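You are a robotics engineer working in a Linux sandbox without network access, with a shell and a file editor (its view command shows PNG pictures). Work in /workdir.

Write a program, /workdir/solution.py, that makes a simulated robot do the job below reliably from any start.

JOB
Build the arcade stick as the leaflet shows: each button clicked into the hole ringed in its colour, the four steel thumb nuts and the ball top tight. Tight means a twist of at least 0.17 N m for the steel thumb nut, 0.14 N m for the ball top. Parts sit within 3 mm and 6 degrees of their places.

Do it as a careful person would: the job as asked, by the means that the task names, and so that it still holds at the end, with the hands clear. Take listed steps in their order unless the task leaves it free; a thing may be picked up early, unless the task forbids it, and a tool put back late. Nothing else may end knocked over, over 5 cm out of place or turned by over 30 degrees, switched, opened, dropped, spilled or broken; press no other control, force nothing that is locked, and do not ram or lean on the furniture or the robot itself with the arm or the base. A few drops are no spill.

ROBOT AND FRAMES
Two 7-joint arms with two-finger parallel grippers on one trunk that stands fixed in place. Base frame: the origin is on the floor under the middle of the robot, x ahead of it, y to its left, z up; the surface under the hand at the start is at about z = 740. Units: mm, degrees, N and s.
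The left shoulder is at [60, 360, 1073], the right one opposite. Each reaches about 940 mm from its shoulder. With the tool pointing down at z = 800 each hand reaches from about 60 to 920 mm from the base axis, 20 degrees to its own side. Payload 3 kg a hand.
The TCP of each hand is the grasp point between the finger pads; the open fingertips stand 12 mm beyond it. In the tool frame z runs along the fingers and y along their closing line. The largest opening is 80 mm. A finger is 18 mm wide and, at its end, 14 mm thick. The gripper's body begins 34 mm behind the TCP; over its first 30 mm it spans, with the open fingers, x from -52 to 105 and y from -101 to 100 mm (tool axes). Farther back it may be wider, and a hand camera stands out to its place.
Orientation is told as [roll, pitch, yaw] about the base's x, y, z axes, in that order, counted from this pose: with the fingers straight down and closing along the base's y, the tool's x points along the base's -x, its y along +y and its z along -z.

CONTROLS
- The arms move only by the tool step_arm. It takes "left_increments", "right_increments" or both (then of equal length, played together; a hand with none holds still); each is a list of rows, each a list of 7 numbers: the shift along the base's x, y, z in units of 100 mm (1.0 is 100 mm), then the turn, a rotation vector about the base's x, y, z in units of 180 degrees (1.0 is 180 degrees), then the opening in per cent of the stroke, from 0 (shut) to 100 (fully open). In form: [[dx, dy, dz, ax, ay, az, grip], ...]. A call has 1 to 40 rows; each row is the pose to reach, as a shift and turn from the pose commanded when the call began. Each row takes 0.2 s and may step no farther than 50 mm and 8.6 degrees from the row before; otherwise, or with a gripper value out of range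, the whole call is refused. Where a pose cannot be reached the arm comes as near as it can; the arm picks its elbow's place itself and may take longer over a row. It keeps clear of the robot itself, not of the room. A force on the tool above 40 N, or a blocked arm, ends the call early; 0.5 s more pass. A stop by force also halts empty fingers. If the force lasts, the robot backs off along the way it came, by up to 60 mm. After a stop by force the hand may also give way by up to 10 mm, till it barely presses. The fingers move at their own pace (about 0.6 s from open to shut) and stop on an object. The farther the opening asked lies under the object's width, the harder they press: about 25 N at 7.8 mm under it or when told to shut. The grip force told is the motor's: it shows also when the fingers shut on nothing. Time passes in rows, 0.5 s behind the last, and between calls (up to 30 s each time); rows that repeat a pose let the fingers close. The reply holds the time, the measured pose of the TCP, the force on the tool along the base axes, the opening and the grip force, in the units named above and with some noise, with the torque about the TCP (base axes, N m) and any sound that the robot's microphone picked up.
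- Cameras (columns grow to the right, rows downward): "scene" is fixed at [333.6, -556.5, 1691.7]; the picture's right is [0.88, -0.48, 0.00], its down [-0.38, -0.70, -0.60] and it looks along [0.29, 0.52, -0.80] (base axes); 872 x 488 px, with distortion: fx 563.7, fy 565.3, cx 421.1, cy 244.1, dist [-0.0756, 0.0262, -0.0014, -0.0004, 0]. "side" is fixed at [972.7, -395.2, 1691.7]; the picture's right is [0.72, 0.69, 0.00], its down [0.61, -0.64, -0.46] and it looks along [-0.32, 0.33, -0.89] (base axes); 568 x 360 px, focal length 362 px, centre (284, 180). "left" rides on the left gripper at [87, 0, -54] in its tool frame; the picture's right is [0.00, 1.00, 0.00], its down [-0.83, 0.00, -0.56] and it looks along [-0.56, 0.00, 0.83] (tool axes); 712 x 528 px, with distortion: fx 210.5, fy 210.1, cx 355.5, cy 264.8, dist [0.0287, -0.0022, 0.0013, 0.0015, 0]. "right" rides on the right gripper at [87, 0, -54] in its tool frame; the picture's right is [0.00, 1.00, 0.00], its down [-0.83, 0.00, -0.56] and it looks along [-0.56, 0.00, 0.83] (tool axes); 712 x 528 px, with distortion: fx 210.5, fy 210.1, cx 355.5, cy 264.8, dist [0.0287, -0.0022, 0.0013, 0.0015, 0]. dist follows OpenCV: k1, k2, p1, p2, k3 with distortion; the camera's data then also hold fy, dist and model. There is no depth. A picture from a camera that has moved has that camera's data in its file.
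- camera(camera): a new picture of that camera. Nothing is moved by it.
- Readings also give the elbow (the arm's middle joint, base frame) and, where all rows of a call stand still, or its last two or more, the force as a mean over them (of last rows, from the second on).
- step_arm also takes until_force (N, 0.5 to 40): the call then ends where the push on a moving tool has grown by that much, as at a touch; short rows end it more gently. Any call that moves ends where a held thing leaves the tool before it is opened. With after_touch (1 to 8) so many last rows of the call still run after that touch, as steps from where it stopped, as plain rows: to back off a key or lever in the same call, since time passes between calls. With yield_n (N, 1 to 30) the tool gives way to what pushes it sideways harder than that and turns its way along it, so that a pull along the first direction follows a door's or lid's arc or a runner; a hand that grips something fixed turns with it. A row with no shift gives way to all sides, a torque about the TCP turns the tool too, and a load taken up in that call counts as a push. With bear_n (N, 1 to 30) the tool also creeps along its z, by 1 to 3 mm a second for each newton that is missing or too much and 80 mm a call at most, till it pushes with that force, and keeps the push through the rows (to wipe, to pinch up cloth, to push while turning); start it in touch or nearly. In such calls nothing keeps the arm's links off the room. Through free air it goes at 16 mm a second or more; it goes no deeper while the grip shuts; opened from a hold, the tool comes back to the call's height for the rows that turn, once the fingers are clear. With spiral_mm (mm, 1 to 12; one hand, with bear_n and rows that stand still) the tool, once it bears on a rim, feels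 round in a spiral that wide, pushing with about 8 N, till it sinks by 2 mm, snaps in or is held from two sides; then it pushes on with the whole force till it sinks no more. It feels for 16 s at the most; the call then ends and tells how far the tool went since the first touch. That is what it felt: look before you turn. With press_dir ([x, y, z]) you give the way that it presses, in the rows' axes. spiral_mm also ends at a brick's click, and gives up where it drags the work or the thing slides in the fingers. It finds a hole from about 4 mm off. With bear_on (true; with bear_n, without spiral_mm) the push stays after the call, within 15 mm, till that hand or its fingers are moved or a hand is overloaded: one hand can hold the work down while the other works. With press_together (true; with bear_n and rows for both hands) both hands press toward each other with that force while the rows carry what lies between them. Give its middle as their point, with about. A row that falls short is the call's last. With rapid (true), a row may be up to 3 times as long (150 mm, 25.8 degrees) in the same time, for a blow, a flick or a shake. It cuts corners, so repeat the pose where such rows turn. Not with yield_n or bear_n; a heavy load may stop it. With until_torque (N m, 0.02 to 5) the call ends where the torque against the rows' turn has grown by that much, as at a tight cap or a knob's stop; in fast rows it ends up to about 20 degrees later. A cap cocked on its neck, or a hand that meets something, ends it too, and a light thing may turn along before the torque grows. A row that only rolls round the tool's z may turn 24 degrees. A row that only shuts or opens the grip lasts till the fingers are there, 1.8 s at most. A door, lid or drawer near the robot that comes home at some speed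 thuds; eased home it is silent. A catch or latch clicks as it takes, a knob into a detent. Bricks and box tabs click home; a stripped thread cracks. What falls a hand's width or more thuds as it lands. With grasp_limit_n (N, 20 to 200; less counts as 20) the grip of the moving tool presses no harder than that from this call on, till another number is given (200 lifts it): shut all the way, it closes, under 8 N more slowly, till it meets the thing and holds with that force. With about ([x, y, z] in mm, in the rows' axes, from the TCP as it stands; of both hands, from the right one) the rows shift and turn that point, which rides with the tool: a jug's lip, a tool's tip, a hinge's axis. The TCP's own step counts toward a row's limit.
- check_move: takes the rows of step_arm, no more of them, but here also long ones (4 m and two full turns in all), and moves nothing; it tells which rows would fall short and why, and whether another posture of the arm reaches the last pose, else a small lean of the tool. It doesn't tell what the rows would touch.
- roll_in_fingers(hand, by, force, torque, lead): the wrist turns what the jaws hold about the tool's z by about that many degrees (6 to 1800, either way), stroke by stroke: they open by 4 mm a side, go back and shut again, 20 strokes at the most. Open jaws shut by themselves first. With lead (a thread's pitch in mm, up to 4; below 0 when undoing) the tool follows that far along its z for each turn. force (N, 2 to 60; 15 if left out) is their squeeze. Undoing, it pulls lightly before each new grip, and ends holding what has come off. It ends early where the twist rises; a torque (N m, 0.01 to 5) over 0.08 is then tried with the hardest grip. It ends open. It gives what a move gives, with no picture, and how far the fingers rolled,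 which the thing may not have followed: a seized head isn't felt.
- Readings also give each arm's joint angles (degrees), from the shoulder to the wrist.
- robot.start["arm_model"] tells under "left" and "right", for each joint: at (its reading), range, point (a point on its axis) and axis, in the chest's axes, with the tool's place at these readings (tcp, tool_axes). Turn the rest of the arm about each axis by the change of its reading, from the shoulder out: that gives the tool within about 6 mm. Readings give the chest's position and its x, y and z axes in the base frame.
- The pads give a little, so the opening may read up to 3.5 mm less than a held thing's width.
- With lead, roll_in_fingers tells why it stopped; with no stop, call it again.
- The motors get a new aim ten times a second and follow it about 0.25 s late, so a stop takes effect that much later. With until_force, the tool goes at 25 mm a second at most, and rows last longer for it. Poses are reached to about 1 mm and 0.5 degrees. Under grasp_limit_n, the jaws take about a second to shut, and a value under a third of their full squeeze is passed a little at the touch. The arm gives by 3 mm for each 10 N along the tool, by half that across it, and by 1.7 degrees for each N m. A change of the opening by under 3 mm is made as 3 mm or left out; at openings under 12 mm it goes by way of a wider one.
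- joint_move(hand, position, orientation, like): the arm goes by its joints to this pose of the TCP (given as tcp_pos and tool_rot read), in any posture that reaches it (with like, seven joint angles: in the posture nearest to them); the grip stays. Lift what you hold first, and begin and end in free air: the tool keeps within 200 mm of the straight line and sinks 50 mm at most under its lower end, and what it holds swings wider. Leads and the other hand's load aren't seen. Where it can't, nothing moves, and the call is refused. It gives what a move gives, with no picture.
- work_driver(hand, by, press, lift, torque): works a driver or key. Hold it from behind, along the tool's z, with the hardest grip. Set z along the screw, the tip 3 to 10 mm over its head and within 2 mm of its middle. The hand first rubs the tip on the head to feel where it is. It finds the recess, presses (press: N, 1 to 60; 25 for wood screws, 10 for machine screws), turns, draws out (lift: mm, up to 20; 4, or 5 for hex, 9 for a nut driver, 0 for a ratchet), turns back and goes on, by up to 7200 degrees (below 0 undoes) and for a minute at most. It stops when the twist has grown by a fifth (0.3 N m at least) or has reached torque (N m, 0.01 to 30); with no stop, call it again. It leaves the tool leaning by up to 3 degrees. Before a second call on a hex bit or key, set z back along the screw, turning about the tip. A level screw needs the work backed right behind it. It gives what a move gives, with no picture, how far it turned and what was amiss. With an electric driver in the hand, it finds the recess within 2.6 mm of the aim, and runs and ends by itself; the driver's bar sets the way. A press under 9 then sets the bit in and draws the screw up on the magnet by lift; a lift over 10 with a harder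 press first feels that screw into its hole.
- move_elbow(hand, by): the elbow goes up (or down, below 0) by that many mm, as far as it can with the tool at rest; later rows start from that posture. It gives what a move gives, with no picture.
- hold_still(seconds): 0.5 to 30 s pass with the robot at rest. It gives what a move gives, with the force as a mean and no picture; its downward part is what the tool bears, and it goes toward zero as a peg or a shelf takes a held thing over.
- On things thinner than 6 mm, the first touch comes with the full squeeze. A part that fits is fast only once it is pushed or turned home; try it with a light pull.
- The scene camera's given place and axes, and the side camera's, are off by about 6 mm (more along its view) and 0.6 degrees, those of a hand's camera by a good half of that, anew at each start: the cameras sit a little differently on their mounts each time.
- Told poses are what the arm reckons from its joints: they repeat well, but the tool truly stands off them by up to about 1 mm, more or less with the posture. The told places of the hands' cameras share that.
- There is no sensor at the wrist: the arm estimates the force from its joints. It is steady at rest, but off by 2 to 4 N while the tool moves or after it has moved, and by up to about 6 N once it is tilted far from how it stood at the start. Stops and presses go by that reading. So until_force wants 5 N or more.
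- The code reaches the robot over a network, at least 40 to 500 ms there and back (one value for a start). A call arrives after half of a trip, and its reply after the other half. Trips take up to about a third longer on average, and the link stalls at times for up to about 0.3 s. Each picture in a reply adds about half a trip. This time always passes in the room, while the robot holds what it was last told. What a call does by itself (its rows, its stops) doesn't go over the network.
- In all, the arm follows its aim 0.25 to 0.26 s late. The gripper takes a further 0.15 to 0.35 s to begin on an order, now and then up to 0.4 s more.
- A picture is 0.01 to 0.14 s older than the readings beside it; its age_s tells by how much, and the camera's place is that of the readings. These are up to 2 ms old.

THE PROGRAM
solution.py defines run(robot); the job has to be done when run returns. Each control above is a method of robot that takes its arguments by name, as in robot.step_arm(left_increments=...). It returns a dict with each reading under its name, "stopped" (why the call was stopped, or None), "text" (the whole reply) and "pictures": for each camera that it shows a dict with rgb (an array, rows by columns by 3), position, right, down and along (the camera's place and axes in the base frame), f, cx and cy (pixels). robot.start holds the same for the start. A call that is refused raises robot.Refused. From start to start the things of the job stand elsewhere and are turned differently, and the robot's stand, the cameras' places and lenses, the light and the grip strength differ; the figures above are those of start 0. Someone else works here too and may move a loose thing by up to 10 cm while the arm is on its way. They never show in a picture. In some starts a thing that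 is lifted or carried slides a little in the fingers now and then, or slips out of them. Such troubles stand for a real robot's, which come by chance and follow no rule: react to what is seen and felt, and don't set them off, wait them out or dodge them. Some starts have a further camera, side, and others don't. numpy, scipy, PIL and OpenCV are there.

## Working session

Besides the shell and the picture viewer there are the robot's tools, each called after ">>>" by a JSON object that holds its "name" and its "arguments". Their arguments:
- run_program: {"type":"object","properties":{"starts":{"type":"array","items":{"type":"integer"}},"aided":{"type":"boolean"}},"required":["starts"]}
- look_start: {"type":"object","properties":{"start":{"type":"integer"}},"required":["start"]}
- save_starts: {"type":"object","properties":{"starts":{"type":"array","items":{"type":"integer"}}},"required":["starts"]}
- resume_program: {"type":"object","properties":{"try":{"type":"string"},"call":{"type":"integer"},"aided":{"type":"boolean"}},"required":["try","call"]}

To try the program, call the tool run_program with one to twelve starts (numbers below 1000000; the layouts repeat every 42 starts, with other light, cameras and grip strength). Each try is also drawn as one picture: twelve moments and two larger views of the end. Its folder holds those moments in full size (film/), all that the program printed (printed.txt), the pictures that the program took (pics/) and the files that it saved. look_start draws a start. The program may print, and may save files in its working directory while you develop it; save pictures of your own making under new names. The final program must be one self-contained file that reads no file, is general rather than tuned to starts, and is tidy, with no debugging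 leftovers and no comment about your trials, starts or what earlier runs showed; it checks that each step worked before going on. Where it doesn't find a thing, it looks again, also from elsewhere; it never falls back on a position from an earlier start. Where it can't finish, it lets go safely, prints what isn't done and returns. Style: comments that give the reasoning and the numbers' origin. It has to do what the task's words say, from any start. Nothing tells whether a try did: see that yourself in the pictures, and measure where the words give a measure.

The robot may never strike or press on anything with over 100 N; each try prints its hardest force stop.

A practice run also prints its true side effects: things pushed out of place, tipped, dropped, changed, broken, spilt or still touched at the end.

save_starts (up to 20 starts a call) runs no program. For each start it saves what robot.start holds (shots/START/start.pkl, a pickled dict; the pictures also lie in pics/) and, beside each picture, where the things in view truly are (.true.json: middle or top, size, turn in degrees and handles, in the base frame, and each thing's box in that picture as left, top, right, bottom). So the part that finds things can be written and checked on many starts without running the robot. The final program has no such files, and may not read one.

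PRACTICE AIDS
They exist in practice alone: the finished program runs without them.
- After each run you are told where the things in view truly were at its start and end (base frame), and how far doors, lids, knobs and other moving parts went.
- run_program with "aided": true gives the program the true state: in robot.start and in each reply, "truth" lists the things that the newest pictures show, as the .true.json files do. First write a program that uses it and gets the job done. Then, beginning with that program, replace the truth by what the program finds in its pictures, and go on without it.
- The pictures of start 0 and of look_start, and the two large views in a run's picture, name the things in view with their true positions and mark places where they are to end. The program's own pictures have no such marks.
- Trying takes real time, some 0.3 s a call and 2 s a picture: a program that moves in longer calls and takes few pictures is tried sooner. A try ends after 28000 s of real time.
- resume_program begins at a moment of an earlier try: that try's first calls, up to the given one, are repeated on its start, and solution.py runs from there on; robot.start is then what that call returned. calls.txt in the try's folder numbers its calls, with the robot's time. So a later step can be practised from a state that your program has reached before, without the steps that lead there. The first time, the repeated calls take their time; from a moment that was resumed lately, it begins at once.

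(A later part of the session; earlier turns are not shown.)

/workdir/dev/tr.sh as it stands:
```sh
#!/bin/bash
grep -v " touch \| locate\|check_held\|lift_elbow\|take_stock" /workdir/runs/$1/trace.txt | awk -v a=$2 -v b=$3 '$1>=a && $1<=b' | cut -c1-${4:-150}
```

>>> {"name": "run_program", "arguments": {"starts": [130,131,132,134,135,136,137,138,143,144,145,146]}}

```text
start 130: the program ran to its end; ended at 130 s after 61 calls; force stops 0; side effects: none; picture: runs/086_start130/film.png
truly, at the start (base frame, mm): lever unit middle [743.0, 206.0, 780.0], turned 146.0 degrees; encoder board middle [747.0, -74.0, 756.0], turned -159.0 degrees; shaft sleeve middle [513.0, -171.0, 757.0], turned 85.0 degrees; dust washer middle [745.0, -50.0, 760.0], turned -98.0 degrees; control panel middle [643.0, 378.0, 768.0], turned -8.0 degrees; steel thumb nut middle [434.0, -147.0, 746.0], turned 116.0 degrees; steel thumb nut middle [361.0, -121.0, 746.0], turned 143.0 degrees; steel thumb nut middle [625.0, -319.0, 746.0], turned 21.0 degrees; steel thumb nut middle [577.0, -302.0, 746.0], turned -159.0 degrees; red arcade button middle [673.0, -159.0, 755.0], turned 107.0 degrees; yellow arcade button middle [406.0, 27.0, 755.0], turned -38.0 degrees; blue arcade button middle [603.0, -148.0, 755.0], turned -77.0 degrees; white arcade button middle [788.0, -242.0, 755.0], turned 159.0 degrees; blue arcade button middle [474.0, -267.0, 755.0], turned -100.0 degrees; white arcade button middle [639.0, -64.0, 755.0], turned -89.0 degrees; red arcade button middle [774.0, -174.0, 755.0], turned -27.0 degrees
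truly, at the end (base frame, mm): lever unit middle [743.0, 206.0, 780.0], turned 146.0 degrees; encoder board middle [747.0, -74.0, 756.0], turned -159.0 degrees; shaft sleeve middle [513.0, -171.0, 757.0], turned 85.0 degrees; dust washer middle [745.0, -50.0, 760.0], turned -98.0 degrees; control panel middle [643.0, 378.0, 768.0], turned -8.0 degrees; steel thumb nut middle [434.0, -147.0, 746.0], turned 116.0 degrees; steel thumb nut middle [361.0, -121.0, 746.0], turned 143.0 degrees; steel thumb nut middle [625.0, -319.0, 746.0], turned 21.0 degrees; steel thumb nut middle [577.0, -302.0, 746.0], turned -159.0 degrees; red arcade button middle [673.0, -159.0, 755.0], turned 107.0 degrees; yellow arcade button middle [406.0, 27.0, 755.0], turned -38.0 degrees; blue arcade button middle [603.0, -148.0, 755.0], turned -77.0 degrees; white arcade button middle [788.0, -242.0, 755.0], turned 159.0 degrees; blue arcade button middle [474.0, -267.0, 755.0], turned -100.0 degrees; white arcade button middle [639.0, -64.0, 755.0], turned -89.0 degrees; red arcade button middle [774.0, -174.0, 755.0], turned -27.0 degrees
Stopped: the board is jammed with the washer on its peg, and must not be forced.
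Not done, still to be set in: 1 x panel, 1 x board, 1 x lever, 2 x red button, 2 x yellow button, 2 x blue button, 2 x white button, 2 x black button, 1 x ball top, 4 x thumb nut, 1 x sleeve, 1 x washer.
calls 62 real 210 cpu 31

start 131: the program ran to its end; ended at 2016 s after 994 calls; force stops 0; side effects: none; picture: runs/086_start131/film.png
truly, at the start (base frame, mm): lever unit middle [748.0, 185.0, 780.0], turned -96.0 degrees; encoder board middle [796.0, 19.0, 761.0], turned -92.0 degrees; shaft sleeve middle [828.0, -156.0, 757.0], turned 8.0 degrees; dust washer middle [793.0, -92.0, 757.0], turned -92.0 degrees; control panel middle [683.0, 315.0, 768.0], turned 1.0 degrees; steel thumb nut middle [633.0, -365.0, 746.0], turned -121.0 degrees; steel thumb nut middle [438.0, -285.0, 746.0], turned -48.0 degrees; steel thumb nut middle [632.0, -190.0, 746.0], turned 92.0 degrees; steel thumb nut middle [632.0, -300.0, 746.0], turned -158.0 degrees; red arcade button middle [819.0, -434.0, 755.0], turned -109.0 degrees; yellow arcade button middle [422.0, -116.0, 755.0], turned -108.0 degrees; blue arcade button middle [608.0, -251.0, 755.0], turned 87.0 degrees; white arcade button middle [719.0, -293.0, 755.0], turned -152.0 degrees; blue arcade button middle [730.0, -206.0, 755.0], turned 61.0 degrees; white arcade button middle [506.0, -47.0, 755.0], turned -39.0 degrees; red arcade button middle [936.0, -346.0, 755.0], turned -20.0 degrees
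truly, at the end (base frame, mm): lever unit middle [641.0, 77.0, 786.0], turned -88.0 degrees; encoder board middle [642.0, -44.0, 760.0], turned -89.0 degrees; shaft sleeve middle [641.0, 77.0, 801.0], turned 42.0 degrees; dust washer middle [641.0, 77.0, 791.0], turned -165.0 degrees; control panel middle [647.0, 1.0, 788.0], turned -89.0 degrees; steel thumb nut middle [711.0, 114.0, 796.0], turned 23.0 degrees; steel thumb nut middle [580.0, -112.0, 796.0], turned -135.0 degrees; steel thumb nut middle [714.0, -110.0, 796.0], turned 29.0 degrees; steel thumb nut middle [577.0, 112.0, 796.0], turned 62.0 degrees; red arcade button middle [654.0, 19.0, 784.0], turned -93.0 degrees; yellow arcade button middle [667.0, -19.0, 784.0], turned -78.0 degrees; blue arcade button middle [616.0, 18.0, 784.0], turned 41.0 degrees; white arcade button middle [629.0, -20.0, 784.0], turned -46.0 degrees; blue arcade button middle [667.0, -57.0, 784.0], turned 78.0 degrees; white arcade button middle [662.0, -95.0, 784.0], turned 52.0 degrees; red arcade button middle [629.0, -58.0, 784.0], turned 162.0 degrees
ball top: the fingers read 0.0 mm on the ball top
ball top: the fingers read 0.0 mm on the ball top
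The arcade stick is built.
calls 995 real 1153 cpu 115

start 132: the program ran to its end; ended at 1785 s after 736 calls; force stops 0; side effects: none; picture: runs/086_start132/film.png
truly, at the start (base frame, mm): lever unit middle [740.0, 126.0, 780.0], turned 37.0 degrees; encoder board middle [747.0, 10.0, 761.0], turned -90.0 degrees; shaft sleeve middle [449.0, 52.0, 757.0], turned -31.0 degrees; dust washer middle [747.0, -101.0, 757.0], turned -90.0 degrees; control panel middle [628.0, 299.0, 768.0], turned 4.0 degrees; steel thumb nut middle [687.0, -336.0, 746.0], turned 8.0 degrees; steel thumb nut middle [595.0, -251.0, 746.0], turned -174.0 degrees; steel thumb nut middle [670.0, -397.0, 746.0], turned -1.0 degrees; steel thumb nut middle [775.0, -160.0, 746.0], turned 22.0 degrees; red arcade button middle [618.0, -182.0, 755.0], turned 34.0 degrees; yellow arcade button middle [707.0, -184.0, 755.0], turned 171.0 degrees; blue arcade button middle [550.0, -430.0, 755.0], turned -152.0 degrees; white arcade button middle [725.0, -257.0, 755.0], turned -94.0 degrees; blue arcade button middle [378.0, -165.0, 755.0], turned 91.0 degrees; white arcade button middle [541.0, -195.0, 755.0], turned 106.0 degrees; red arcade button middle [427.0, -98.0, 755.0], turned 79.0 degrees
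truly, at the end (base frame, mm): lever unit middle [589.0, 80.0, 786.0], turned 0.0 degrees; encoder board middle [587.0, -41.0, 760.0], turned -90.0 degrees; shaft sleeve middle [589.0, 80.0, 801.0], turned 28.0 degrees; dust washer middle [589.0, 81.0, 791.0], turned -134.0 degrees; control panel middle [592.0, 4.0, 788.0], turned -91.0 degrees; steel thumb nut middle [660.0, 115.0, 796.0], turned 92.0 degrees; steel thumb nut middle [526.0, 117.0, 796.0], turned -163.0 degrees; steel thumb nut middle [524.0, -107.0, 796.0], turned 133.0 degrees; steel thumb nut middle [658.0, -109.0, 796.0], turned -132.0 degrees; red arcade button middle [573.0, -54.0, 784.0], turned 79.0 degrees; yellow arcade button middle [566.0, -92.0, 784.0], turned 126.0 degrees; blue arcade button middle [611.0, -54.0, 784.0], turned -92.0 degrees; white arcade button middle [604.0, -92.0, 784.0], turned -49.0 degrees; blue arcade button middle [562.0, 22.0, 784.0], turned 30.0 degrees; white arcade button middle [573.0, -16.0, 784.0], turned -165.0 degrees; red arcade button middle [600.0, 22.0, 784.0], turned 139.0 degrees
The arcade stick is built.
calls 737 real 1023 cpu 60

start 134: the program ran to its end; ended at 1996 s after 982 calls; force stops 0; side effects: none; picture: runs/086_start134/film.png
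truly, at the start (base frame, mm): lever unit middle [758.0, 139.0, 780.0], turned -8.0 degrees; encoder board middle [733.0, 18.0, 761.0], turned -88.0 degrees; shaft sleeve middle [764.0, 83.0, 757.0], turned 86.0 degrees; dust washer middle [737.0, -93.0, 757.0], turned -88.0 degrees; control panel middle [705.0, 283.0, 768.0], turned 2.0 degrees; steel thumb nut middle [376.0, -361.0, 746.0], turned 95.0 degrees; steel thumb nut middle [464.0, -248.0, 746.0], turned 151.0 degrees; steel thumb nut middle [580.0, -167.0, 746.0], turned 109.0 degrees; steel thumb nut middle [634.0, -250.0, 746.0], turned 4.0 degrees; red arcade button middle [619.0, -439.0, 755.0], turned -21.0 degrees; yellow arcade button middle [702.0, -179.0, 755.0], turned -137.0 degrees; blue arcade button middle [783.0, -370.0, 755.0], turned -42.0 degrees; white arcade button middle [485.0, -330.0, 755.0], turned -93.0 degrees; blue arcade button middle [466.0, -194.0, 755.0], turned 14.0 degrees; white arcade button middle [567.0, -227.0, 755.0], turned 40.0 degrees; red arcade button middle [663.0, -378.0, 755.0], turned 172.0 degrees
truly, at the end (base frame, mm): lever unit middle [591.0, 77.0, 786.0], turned -91.0 degrees; encoder board middle [588.0, -44.0, 760.0], turned -91.0 degrees; shaft sleeve middle [591.0, 77.0, 801.0], turned 0.0 degrees; dust washer middle [591.0, 76.0, 791.0], turned -136.0 degrees; control panel middle [594.0, 0.0, 788.0], turned -90.0 degrees; steel thumb nut middle [662.0, 112.0, 796.0], turned -112.0 degrees; steel thumb nut middle [528.0, 114.0, 796.0], turned -37.0 degrees; steel thumb nut middle [659.0, -112.0, 796.0], turned -157.0 degrees; steel thumb nut middle [525.0, -110.0, 796.0], turned 92.0 degrees; red arcade button middle [575.0, -57.0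, 784.0], turned -9.0 degrees; yellow arcade button middle [569.0, -95.0, 784.0], turned -78.0 degrees; blue arcade button middle [564.0, 19.0, 784.0], turned -72.0 degrees; white arcade button middle [607.0, -96.0, 784.0], turned -33.0 degrees; blue arcade button middle [613.0, -58.0, 784.0], turned 45.0 degrees; white arcade button middle [576.0, -19.0, 784.0], turned 129.0 degrees; red arcade button middle [602.0, 18.0, 784.0], turned 172.0 degrees
thumb nut: the thumb nut has slipped out of the fingers
red button: the fingers read 0.0 mm on the red button
black button: the black button has slipped out of the fingers
washer: the washer has slipped out of the fingers
ball top: the panel is not where it was
The arcade stick is built.
calls 983 real 1221 cpu 128

start 135: the program ran to its end; ended at 1851 s after 793 calls; force stops 0; side effects: none; picture: runs/086_start135/film.png
truly, at the start (base frame, mm): lever unit middle [737.0, 208.0, 780.0], turned 86.0 degrees; encoder board middle [755.0, 96.0, 759.0], turned 52.0 degrees; shaft sleeve middle [641.0, 268.0, 757.0], turned 178.0 degrees; dust washer middle [737.0, -28.0, 757.0], turned -90.0 degrees; control panel middle [638.0, 390.0, 768.0], turned -6.0 degrees; steel thumb nut middle [412.0, -242.0, 746.0], turned -142.0 degrees; steel thumb nut middle [584.0, -328.0, 746.0], turned 172.0 degrees; steel thumb nut middle [712.0, -89.0, 746.0], turned -103.0 degrees; steel thumb nut middle [753.0, -167.0, 746.0], turned 3.0 degrees; red arcade button middle [650.0, -65.0, 755.0], turned 99.0 degrees; yellow arcade button middle [436.0, -72.0, 755.0], turned -89.0 degrees; blue arcade button middle [522.0, -264.0, 755.0], turned 101.0 degrees; white arcade button middle [702.0, -204.0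, 755.0], turned -49.0 degrees; blue arcade button middle [611.0, -150.0, 755.0], turned -124.0 degrees; white arcade button middle [694.0, -274.0, 755.0], turned -94.0 degrees; red arcade button middle [791.0, -317.0, 755.0], turned -143.0 degrees
truly, at the end (base frame, mm): lever unit middle [592.0, 175.0, 786.0], turned 91.0 degrees; encoder board middle [589.0, 54.0, 760.0], turned -91.0 degrees; shaft sleeve middle [592.0, 174.0, 801.0], turned -149.0 degrees; dust washer middle [592.0, 175.0, 791.0], turned -106.0 degrees; control panel middle [595.0, 98.0, 788.0], turned -91.0 degrees; steel thumb nut middle [530.0, 212.0, 796.0], turned 40.0 degrees; steel thumb nut middle [660.0, -15.0, 796.0], turned -53.0 degrees; steel thumb nut middle [664.0, 209.0, 796.0], turned 45.0 degrees; steel thumb nut middle [526.0, -12.0, 796.0], turned -177.0 degrees; red arcade button middle [576.0, 41.0, 784.0], turned 53.0 degrees; yellow arcade button middle [615.0, 78.0, 784.0], turned -62.0 degrees; blue arcade button middle [565.0, 117.0, 784.0], turned 55.0 degrees; white arcade button middle [577.0, 79.0, 784.0], turned 40.0 degrees; blue arcade button middle [614.0, 40.0, 784.0], turned -97.0 degrees; white arcade button middle [607.0, 2.0, 784.0], turned -50.0 degrees; red arcade button middle [603.0, 116.0, 784.0], turned -130.0 degrees
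The arcade stick is built.
calls 794 real 1120 cpu 58

start 136: the program ran to its end; ended at 1562 s after 752 calls; force stops 0; side effects: none; picture: runs/086_start136/film.png
truly, at the start (base frame, mm): lever unit middle [735.0, 130.0, 780.0], turned 61.0 degrees; encoder board middle [711.0, 23.0, 757.0], turned 93.0 degrees; shaft sleeve middle [758.0, 46.0, 763.0], turned -17.0 degrees; dust washer middle [734.0, -109.0, 757.0], turned -90.0 degrees; control panel middle [649.0, 286.0, 768.0], turned 2.0 degrees; steel thumb nut middle [776.0, -395.0, 746.0], turned 173.0 degrees; steel thumb nut middle [541.0, -327.0, 746.0], turned 15.0 degrees; steel thumb nut middle [612.0, -323.0, 746.0], turned -113.0 degrees; steel thumb nut middle [659.0, -189.0, 746.0], turned 5.0 degrees; red arcade button middle [528.0, -218.0, 755.0], turned 87.0 degrees; yellow arcade button middle [347.0, -157.0, 755.0], turned -89.0 degrees; blue arcade button middle [430.0, -9.0, 755.0], turned 16.0 degrees; white arcade button middle [603.0, -191.0, 755.0], turned -75.0 degrees; blue arcade button middle [713.0, -175.0, 755.0], turned 161.0 degrees; white arcade button middle [720.0, -406.0, 755.0], turned 44.0 degrees; red arcade button middle [474.0, -399.0, 755.0], turned -45.0 degrees
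truly, at the end (base frame, mm): lever unit middle [586.0, 77.0, 786.0], turned 91.0 degrees; encoder board middle [585.0, -44.0, 760.0], turned -90.0 degrees; shaft sleeve middle [586.0, 77.0, 801.0], turned -75.0 degrees; dust washer middle [586.0, 77.0, 791.0], turned -30.0 degrees; control panel middle [589.0, 0.0, 788.0], turned -90.0 degrees; steel thumb nut middle [522.0, -111.0, 796.0], turned -29.0 degrees; steel thumb nut middle [523.0, 113.0, 796.0], turned 178.0 degrees; steel thumb nut middle [657.0, 112.0, 796.0], turned 36.0 degrees; steel thumb nut middle [656.0, -112.0, 796.0], turned 54.0 degrees; red arcade button middle [571.0, -58.0, 784.0], turned 55.0 degrees; yellow arcade button middle [565.0, -96.0, 784.0], turned -119.0 degrees; blue arcade button middle [609.0, -58.0, 784.0], turned -43.0 degrees; white arcade button middle [603.0, -96.0, 784.0], turned -35.0 degrees; blue arcade button middle [559.0, 18.0, 784.0], turned 176.0 degrees; white arcade button middle [571.0, -20.0, 784.0], turned 148.0 degrees; red arcade button middle [597.0, 18.0, 784.0], turned -26.0 degrees
The arcade stick is built.
calls 753 real 974 cpu 72

start 137: the program ran to its end; ended at 1901 s after 895 calls; force stops 1, the hardest at 40 N; side effects: none; picture: runs/086_start137/film.png
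truly, at the start (base frame, mm): lever unit middle [763.0, 154.0, 780.0], turned -83.0 degrees; encoder board middle [745.0, 0.0, 761.0], turned -90.0 degrees; shaft sleeve middle [701.0, 4.0, 757.0], turned 135.0 degrees; dust washer middle [745.0, -111.0, 757.0], turned -90.0 degrees; control panel middle [689.0, 301.0, 768.0], turned -8.0 degrees; steel thumb nut middle [447.0, -221.0, 746.0], turned -69.0 degrees; steel thumb nut middle [723.0, -178.0, 746.0], turned 56.0 degrees; steel thumb nut middle [409.0, -355.0, 746.0], turned 27.0 degrees; steel thumb nut middle [668.0, -271.0, 746.0], turned -8.0 degrees; red arcade button middle [864.0, -309.0, 755.0], turned -110.0 degrees; yellow arcade button middle [648.0, -179.0, 755.0], turned 27.0 degrees; blue arcade button middle [658.0, -378.0, 755.0], turned 33.0 degrees; white arcade button middle [802.0, -281.0, 755.0], turned 81.0 degrees; blue arcade button middle [738.0, -356.0, 755.0], turned 133.0 degrees; white arcade button middle [571.0, -172.0, 755.0], turned -60.0 degrees; red arcade button middle [490.0, -394.0, 755.0], turned -72.0 degrees
truly, at the end (base frame, mm): lever unit middle [591.0, 74.0, 786.0], turned -90.0 degrees; encoder board middle [588.0, -47.0, 760.0], turned -90.0 degrees; shaft sleeve middle [592.0, 74.0, 801.0], turned 61.0 degrees; dust washer middle [592.0, 74.0, 791.0], turned -114.0 degrees; control panel middle [595.0, -2.0, 788.0], turned -91.0 degrees; steel thumb nut middle [663.0, 109.0, 796.0], turned 78.0 degrees; steel thumb nut middle [660.0, -115.0, 796.0], turned 138.0 degrees; steel thumb nut middle [529.0, 111.0, 796.0], turned -160.0 degrees; steel thumb nut middle [526.0, -113.0, 796.0], turned 144.0 degrees; red arcade button middle [576.0, -60.0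, 784.0], turned -35.0 degrees; yellow arcade button middle [570.0, -98.0, 784.0], turned -4.0 degrees; blue arcade button middle [614.0, -60.0, 784.0], turned 78.0 degrees; white arcade button middle [608.0, -98.0, 784.0], turned 155.0 degrees; blue arcade button middle [565.0, 16.0, 784.0], turned 102.0 degrees; white arcade button middle [577.0, -22.0, 784.0], turned 2.0 degrees; red arcade button middle [603.0, 16.0, 784.0], turned -66.0 degrees
thumb nut: the thumb nut has slipped out of the fingers
blue button: the blue button has slipped out of the fingers
black button: the black button has slipped out of the fingers
washer: the washer has slipped out of the fingers
The arcade stick is built.
calls 896 real 1229 cpu 163

start 138: the program ran to its end; ended at 1614 s after 781 calls; force stops 0; side effects: none; picture: runs/086_start138/film.png
truly, at the start (base frame, mm): lever unit middle [751.0, 247.0, 780.0], turned -63.0 degrees; encoder board middle [724.0, -104.0, 746.0], turned -97.0 degrees; shaft sleeve middle [897.0, -195.0, 757.0], turned -34.0 degrees; dust washer middle [734.0, 6.0, 757.0], turned -93.0 degrees; control panel middle [567.0, 404.0, 768.0], turned -4.0 degrees; steel thumb nut middle [676.0, -90.0, 746.0], turned 77.0 degrees; steel thumb nut middle [609.0, -61.0, 746.0], turned -3.0 degrees; steel thumb nut middle [690.0, -246.0, 746.0], turned 60.0 degrees; steel thumb nut middle [600.0, -272.0, 746.0], turned 159.0 degrees; red arcade button middle [512.0, -272.0, 755.0], turned 168.0 degrees; yellow arcade button middle [447.0, 140.0, 755.0], turned 168.0 degrees; blue arcade button middle [441.0, -14.0, 755.0], turned -149.0 degrees; white arcade button middle [500.0, -85.0, 755.0], turned 118.0 degrees;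 blue arcade button middle [540.0, -218.0, 755.0], turned -98.0 degrees; white arcade button middle [852.0, -285.0, 755.0], turned -10.0 degrees; red arcade button middle [746.0, -243.0, 755.0], turned -109.0 degrees
truly, at the end (base frame, mm): lever unit middle [590.0, 176.0, 786.0], turned -89.0 degrees; encoder board middle [590.0, 55.0, 760.0], turned -90.0 degrees; shaft sleeve middle [590.0, 176.0, 801.0], turned 60.0 degrees; dust washer middle [590.0, 176.0, 791.0], turned -124.0 degrees; control panel middle [595.0, 100.0, 788.0], turned -90.0 degrees; steel thumb nut middle [527.0, -12.0, 796.0], turned -43.0 degrees; steel thumb nut middle [661.0, -12.0, 796.0], turned -178.0 degrees; steel thumb nut middle [527.0, 212.0, 796.0], turned 136.0 degrees; steel thumb nut middle [661.0, 212.0, 796.0], turned 108.0 degrees; red arcade button middle [603.0, 118.0, 784.0], turned 157.0 degrees; yellow arcade button middle [615.0, 80.0, 784.0], turned 120.0 degrees; blue arcade button middle [615.0, 42.0, 784.0], turned -103.0 degrees; white arcade button middle [577.0, 80.0, 784.0], turned -123.0 degrees; blue arcade button middle [565.0, 118.0, 784.0], turned -143.0 degrees; white arcade button middle [609.0, 4.0, 784.0], turned 49.0 degrees; red arcade button middle [577.0, 42.0, 784.0], turned -33.0 degrees
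thumb nut: the thumb nut has slipped out of the fingers
The arcade stick is built.
calls 782 real 1103 cpu 153

start 143: the program ran to its end; ended at 2238 s after 895 calls; force stops 0; side effects: none; picture: runs/086_start143/film.png
truly, at the start (base frame, mm): lever unit middle [757.0, 228.0, 780.0], turned 107.0 degrees; encoder board middle [740.0, 59.0, 761.0], turned -89.0 degrees; shaft sleeve middle [522.0, -165.0, 757.0], turned -45.0 degrees; dust washer middle [741.0, -52.0, 757.0], turned -89.0 degrees; control panel middle [633.0, 413.0, 768.0], turned 2.0 degrees; steel thumb nut middle [688.0, -195.0, 746.0], turned 96.0 degrees; steel thumb nut middle [674.0, -55.0, 746.0], turned 86.0 degrees; steel thumb nut middle [531.0, -120.0, 746.0], turned 126.0 degrees; steel thumb nut middle [677.0, -243.0, 746.0], turned 172.0 degrees; red arcade button middle [606.0, -196.0, 755.0], turned 173.0 degrees; yellow arcade button middle [467.0, -183.0, 755.0], turned 125.0 degrees; blue arcade button middle [607.0, -100.0, 755.0], turned -95.0 degrees; white arcade button middle [371.0, -197.0, 755.0], turned -132.0 degrees; blue arcade button middle [440.0, 135.0, 755.0], turned 86.0 degrees; white arcade button middle [555.0, -275.0, 755.0], turned 67.0 degrees; red arcade button middle [450.0, -54.0, 755.0], turned 27.0 degrees
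truly, at the end (base frame, mm): lever unit middle [590.0, 176.0, 786.0], turned 88.0 degrees; encoder board middle [586.0, 56.0, 760.0], turned -92.0 degrees; shaft sleeve middle [522.0, -165.0, 757.0], turned -45.0 degrees; dust washer middle [741.0, -52.0, 757.0], turned -89.0 degrees; control panel middle [592.0, 101.0, 788.0], turned -92.0 degrees; steel thumb nut middle [522.0, -10.0, 796.0], turned -71.0 degrees; steel thumb nut middle [655.0, -13.0, 796.0], turned 32.0 degrees; steel thumb nut middle [528.0, 214.0, 796.0], turned -98.0 degrees; steel thumb nut middle [662.0, 210.0, 796.0], turned -49.0 degrees; red arcade button middle [600.0, 118.0, 784.0], turned 171.0 degrees; yellow arcade button middle [611.0, 80.0, 784.0], turned 168.0 degrees; blue arcade button middle [562.0, 119.0, 784.0], turned -157.0 degrees; white arcade button middle [573.0, 81.0, 784.0], turned -60.0 degrees; blue arcade button middle [610.0, 42.0, 784.0], turned 10.0 degrees; white arcade button middle [603.0, 4.0, 785.0], turned 123.0 degrees; red arcade button middle [572.0, 43.0, 784.0], turned 41.0 degrees
thumb nut: the thumb nut has slipped out of the fingers
white button: the white button has slipped out of the fingers
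Stopped: no loose white button is to be seen.
Not done, still to be set in: 1 x yellow button, 1 x white button, 2 x black button, 1 x ball top, 1 x sleeve, 1 x washer.
calls 896 real 1509 cpu 411

start 144: the program ran to its end; ended at 2178 s after 1738 calls; force stops 0; side effects: none; picture: runs/086_start144/film.png
truly, at the start (base frame, mm): lever unit middle [794.0, 236.0, 780.0], turned -92.0 degrees; encoder board middle [801.0, -45.0, 750.0], turned 145.0 degrees; shaft sleeve middle [707.0, 268.0, 757.0], turned -84.0 degrees; dust washer middle [811.0, -1.0, 760.0], turned -84.0 degrees; control panel middle [673.0, 382.0, 768.0], turned 3.0 degrees; steel thumb nut middle [661.0, -102.0, 746.0], turned 178.0 degrees; steel thumb nut middle [700.0, -82.0, 746.0], turned -85.0 degrees; steel thumb nut middle [474.0, -178.0, 746.0], turned 73.0 degrees; steel thumb nut middle [822.0, -282.0, 746.0], turned 49.0 degrees; red arcade button middle [822.0, -149.0, 755.0], turned 23.0 degrees; yellow arcade button middle [578.0, -100.0, 755.0], turned -177.0 degrees; blue arcade button middle [592.0, -227.0, 755.0], turned 166.0 degrees; white arcade button middle [474.0, 60.0, 755.0], turned -10.0 degrees; blue arcade button middle [439.0, -59.0, 755.0], turned -40.0 degrees; white arcade button middle [884.0, -205.0, 755.0], turned 38.0 degrees; red arcade button middle [649.0, -295.0, 755.0], turned -45.0 degrees
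truly, at the end (base frame, mm): lever unit middle [639.0, 176.0, 786.0], turned -88.0 degrees; encoder board middle [638.0, 55.0, 760.0], turned -90.0 degrees; shaft sleeve middle [639.0, 176.0, 801.0], turned -61.0 degrees; dust washer middle [639.0, 176.0, 791.0], turned 16.0 degrees; control panel middle [642.0, 100.0, 788.0], turned -90.0 degrees; steel thumb nut middle [710.0, 212.0, 796.0], turned -32.0 degrees; steel thumb nut middle [709.0, -12.0, 796.0], turned 20.0 degrees; steel thumb nut middle [576.0, 212.0, 796.0], turned -135.0 degrees; steel thumb nut middle [575.0, -12.0, 796.0], turned -139.0 degrees; red arcade button middle [624.0, 42.0, 784.0], turned 53.0 degrees; yellow arcade button middle [662.0, 80.0, 784.0], turned -162.0 degrees; blue arcade button middle [612.0, 118.0, 784.0], turned 120.0 degrees; white arcade button middle [624.0, 80.0, 784.0], turned -25.0 degrees; blue arcade button middle [662.0, 42.0, 784.0], turned -39.0 degrees; white arcade button middle [656.0, 4.0, 784.0], turned 142.0 degrees; red arcade button middle [650.0, 118.0, 784.0], turned -30.0 degrees
lever: the lever has slipped out of the fingers
yellow button: the yellow button has slipped out of the fingers
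washer: there is no way to grasp the washer
washer: there is no way to grasp the washer
The arcade stick is built.
calls 1739 real 1886 cpu 274

start 145: the program ran to its end; ended at 2051 s after 799 calls; force stops 0; side effects: none; picture: runs/086_start145/film.png
truly, at the start (base frame, mm): lever unit middle [809.0, 152.0, 780.0], turned -91.0 degrees; encoder board middle [689.0, -194.0, 746.0], turned -130.0 degrees; shaft sleeve middle [696.0, -110.0, 757.0], turned -111.0 degrees; dust washer middle [795.0, -61.0, 757.0], turned -90.0 degrees; control panel middle [637.0, 286.0, 768.0], turned -1.0 degrees; steel thumb nut middle [882.0, -380.0, 746.0], turned 15.0 degrees; steel thumb nut middle [737.0, -375.0, 746.0], turned 21.0 degrees; steel thumb nut middle [922.0, -239.0, 746.0], turned 110.0 degrees; steel thumb nut middle [731.0, -210.0, 746.0], turned -161.0 degrees; red arcade button middle [464.0, -193.0, 755.0], turned 6.0 degrees; yellow arcade button middle [770.0, -122.0, 755.0], turned -79.0 degrees; blue arcade button middle [711.0, -296.0, 755.0], turned -159.0 degrees; white arcade button middle [552.0, -196.0, 755.0], turned -85.0 degrees; blue arcade button middle [487.0, -66.0, 755.0], turned -3.0 degrees; white arcade button middle [536.0, -136.0, 755.0], turned -97.0 degrees; red arcade button middle [588.0, -281.0, 755.0], turned 94.0 degrees
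truly, at the end (base frame, mm): encoder board middle [635.0, 7.0, 760.0], turned -90.0 degrees; shaft sleeve middle [637.0, 128.0, 801.0], turned -122.0 degrees; dust washer middle [638.0, 128.0, 791.0], turned -136.0 degrees; control panel middle [641.0, 52.0, 788.0], turned -91.0 degrees; steel thumb nut middle [572.0, -59.0, 796.0], turned 62.0 degrees; steel thumb nut middle [709.0, 163.0, 796.0], turned -69.0 degrees; steel thumb nut middle [706.0, -61.0, 796.0], turned -28.0 degrees; steel thumb nut middle [575.0, 165.0, 796.0], turned 8.0 degrees; red arcade button middle [622.0, -6.0, 784.0], turned -27.0 degrees; yellow arcade button middle [615.0, -44.0, 784.0], turned -141.0 degrees; blue arcade button middle [611.0, 70.0, 784.0], turned 170.0 degrees; white arcade button middle [622.0, 32.0, 784.0], turned 4.0 degrees; blue arcade button middle [660.0, -6.0, 784.0], turned 41.0 degrees; white arcade button middle [653.0, -44.0, 784.0], turned -44.0 degrees; red arcade button middle [649.0, 70.0, 784.0], turned 93.0 degrees; yellow arcade button middle [660.0, 32.0, 784.0], turned -70.0 degrees
white button: the fingers read 0.0 mm on the white button
The arcade stick is built.
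calls 800 real 1183 cpu 89

start 146: the program ran to its end; ended at 562 s after 227 calls; force stops 0; side effects: none; picture: runs/086_start146/film.png
truly, at the start (base frame, mm): lever unit middle [811.0, 28.0, 780.0], turned -67.0 degrees; encoder board middle [786.0, -244.0, 750.0], turned 174.0 degrees; shaft sleeve middle [722.0, -496.0, 757.0], turned 49.0 degrees; dust washer middle [798.0, -207.0, 760.0], turned -89.0 degrees; control panel middle [587.0, 163.0, 768.0], turned -8.0 degrees; steel thumb nut middle [751.0, -346.0, 746.0], turned -164.0 degrees; steel thumb nut middle [653.0, -417.0, 746.0], turned 25.0 degrees; steel thumb nut middle [803.0, -411.0, 746.0], turned 9.0 degrees; steel thumb nut middle [579.0, -324.0, 746.0], turned 79.0 degrees; red arcade button middle [903.0, -473.0, 755.0], turned 105.0 degrees; yellow arcade button middle [804.0, -519.0, 755.0], turned -8.0 degrees; blue arcade button middle [513.0, -296.0, 755.0], turned -159.0 degrees; white arcade button middle [684.0, -289.0, 755.0], turned -77.0 degrees; blue arcade button middle [582.0, -392.0, 755.0], turned -5.0 degrees; white arcade button middle [816.0, -342.0, 755.0], turned -70.0 degrees; red arcade button middle [516.0, -210.0, 755.0], turned -48.0 degrees
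truly, at the end (base frame, mm): lever unit middle [811.0, 28.0, 780.0], turned -67.0 degrees; encoder board middle [786.0, -244.0, 750.0], turned 174.0 degrees; shaft sleeve middle [722.0, -496.0, 757.0], turned 49.0 degrees; dust washer middle [798.0, -207.0, 760.0], turned -89.0 degrees; control panel middle [587.0, 163.0, 768.0], turned -8.0 degrees; steel thumb nut middle [751.0, -346.0, 746.0], turned -164.0 degrees; steel thumb nut middle [653.0, -417.0, 746.0], turned 25.0 degrees; steel thumb nut middle [803.0, -411.0, 746.0], turned 9.0 degrees; steel thumb nut middle [579.0, -324.0, 746.0], turned 79.0 degrees; red arcade button middle [903.0, -473.0, 755.0], turned 105.0 degrees; yellow arcade button middle [804.0, -519.0, 755.0], turned -8.0 degrees; blue arcade button middle [513.0, -296.0, 755.0], turned -159.0 degrees; white arcade button middle [684.0, -289.0, 755.0], turned -77.0 degrees; blue arcade button middle [582.0, -392.0, 755.0], turned -5.0 degrees; white arcade button middle [816.0, -342.0, 755.0], turned -70.0 degrees; red arcade button middle [516.0, -210.0, 755.0], turned -48.0 degrees
Stopped: no loose board is to be seen.
Not done, still to be set in: 1 x panel, 1 x board, 1 x lever, 2 x red button, 2 x yellow button, 2 x blue button, 2 x white button, 2 x black button, 1 x ball top, 4 x thumb nut, 1 x sleeve, 1 x washer.
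calls 228 real 516 cpu 166
```

```bash
cd /workdir/dev; ./tr.sh 086_start146 0 300 330 | head -50; echo; ./tr.sh 086_start143 640 900 260 | tail -42
```

```text
50 84s survey case (645.2,-99.8,740.1) y-90.0 t0.1 mounts [ 87.63  -1.01 -52.5 ][ 0.24 -0.56  0.28] [ 84.79   1.17 -54.06][-0.2  -0.12  0.23]
54 118s best_grasp board mounting=True right cost 5.9 w43.2 at (786.9,-232.7,763.9) y84.4 t21.8 to (627.0,-144.8,770.6) y180.0 t10.1
71 173s verify board first [ 784. -240.  748.]t12 s0.95 L0.95 NO YES [ 784. -240.  747.]t12 s0.95 L0.95
71 173s follow (785.7,-242.3,745.1) y174.4 t11.8 0.95 e0.95 False
71 173s pick False
72 173s best_grasp board mounting=True right cost 6.8 w43.2 at (786.9,-231.8,763.2) y84.4 t22.0 to (627.0,-144.8,770.6) y180.0 t10.1
90 228s verify board first [ 784. -240.  748.]t12 s0.96 L0.96 NO YES [ 784. -241.  748.]t13 s0.93 L0.93
90 228s follow (785.8,-241.3,744.4) y174.4 t12.0 0.93 e0.93 False
90 228s pick False
91 228s best_grasp board mounting=True right cost 6.7 w43.2 at (786.7,-232.3,763.7) y84.3 t22.6 to (627.0,-144.8,770.6) y180.0 t10.1
103 253s verify nothing NO YES
126 303s verify nothing NO YES
126 303s search done
150 363s verify nothing NO YES
150 363s search done
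150 363s follow (785.5,-241.7,744.8) y174.4 t12.6 0.00 e0.48 False
150 363s pick False
175 420s verify nothing NO YES
175 420s search done
199 477s verify nothing NO YES
199 477s search done
225 540s verify nothing NO YES
225 540s search done
225 540s mount TROUBLE no loose board is to be seen

669 1652s verify white button first [602.   7. 805.]t76 s0.29 L0.35 NO [602.   9. 802.]t69 s0.24 L0.31 [ 855. -150.  756.]t80 s0.06 L0.10 [552.  78. 811.]t93 s0.12 L0.20 [551.  44. 808.]t94 s0.17 L0.25 YES
715 1767s verify white button first [954. 283. 758.]t79 s0.29 L0.33 NO [948. 277. 761.]t86 s0.06 L0.09 [563. 174. 807.]t87 s0.09 L0.15 [538.  65. 810.]t70 s0.15 L0.22 [611. -10. 812.]t87 s0.10 L0.13 YES
715 1767s search done
759 1885s verify white button first [601.   8. 806.]t174 s0.30 L0.36 NO [598.   5. 807.]t170 s0.26 L0.32 [587.  96. 804.]t79 s0.13 L0.23 [585.  72. 801.]t78 s0.08 L0.15 YES
759 1885s search done
759 1885s recover done
796 1979s verify white button first [560. 164. 796.]t93 s0.24 L0.29 NO [556. 169. 787.]t88 s0.06 L0.13 [661.  13. 757.]t80 s0.00 L0.00 YES
796 1979s search done
849 2114s verify white button first [955. 282. 757.]t77 s0.27 L0.30 NO [949. 276. 763.]t86 s0.06 L0.10 [538.  52. 808.]t74 s0.17 L0.24 [582. 165. 811.]t92 s0.10 L0.17 [920. 297. 765.]t64 s0.04 L0.10 [927. 279. 769.]t81 s0.07 L0.11 YES
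849 2114s search done
892 2230s verify white button first [602.   9. 795.]t5 s0.38 L0.43 NO [603.   9. 795.]t5 s0.22 L0.30 [583. 131. 811.]t87 s0.04 L0.10 [587.  96. 806.]t86 s0.13 L0.22 YES
892 2230s search done
892 2230s mount TROUBLE no loose white button is to be seen
```

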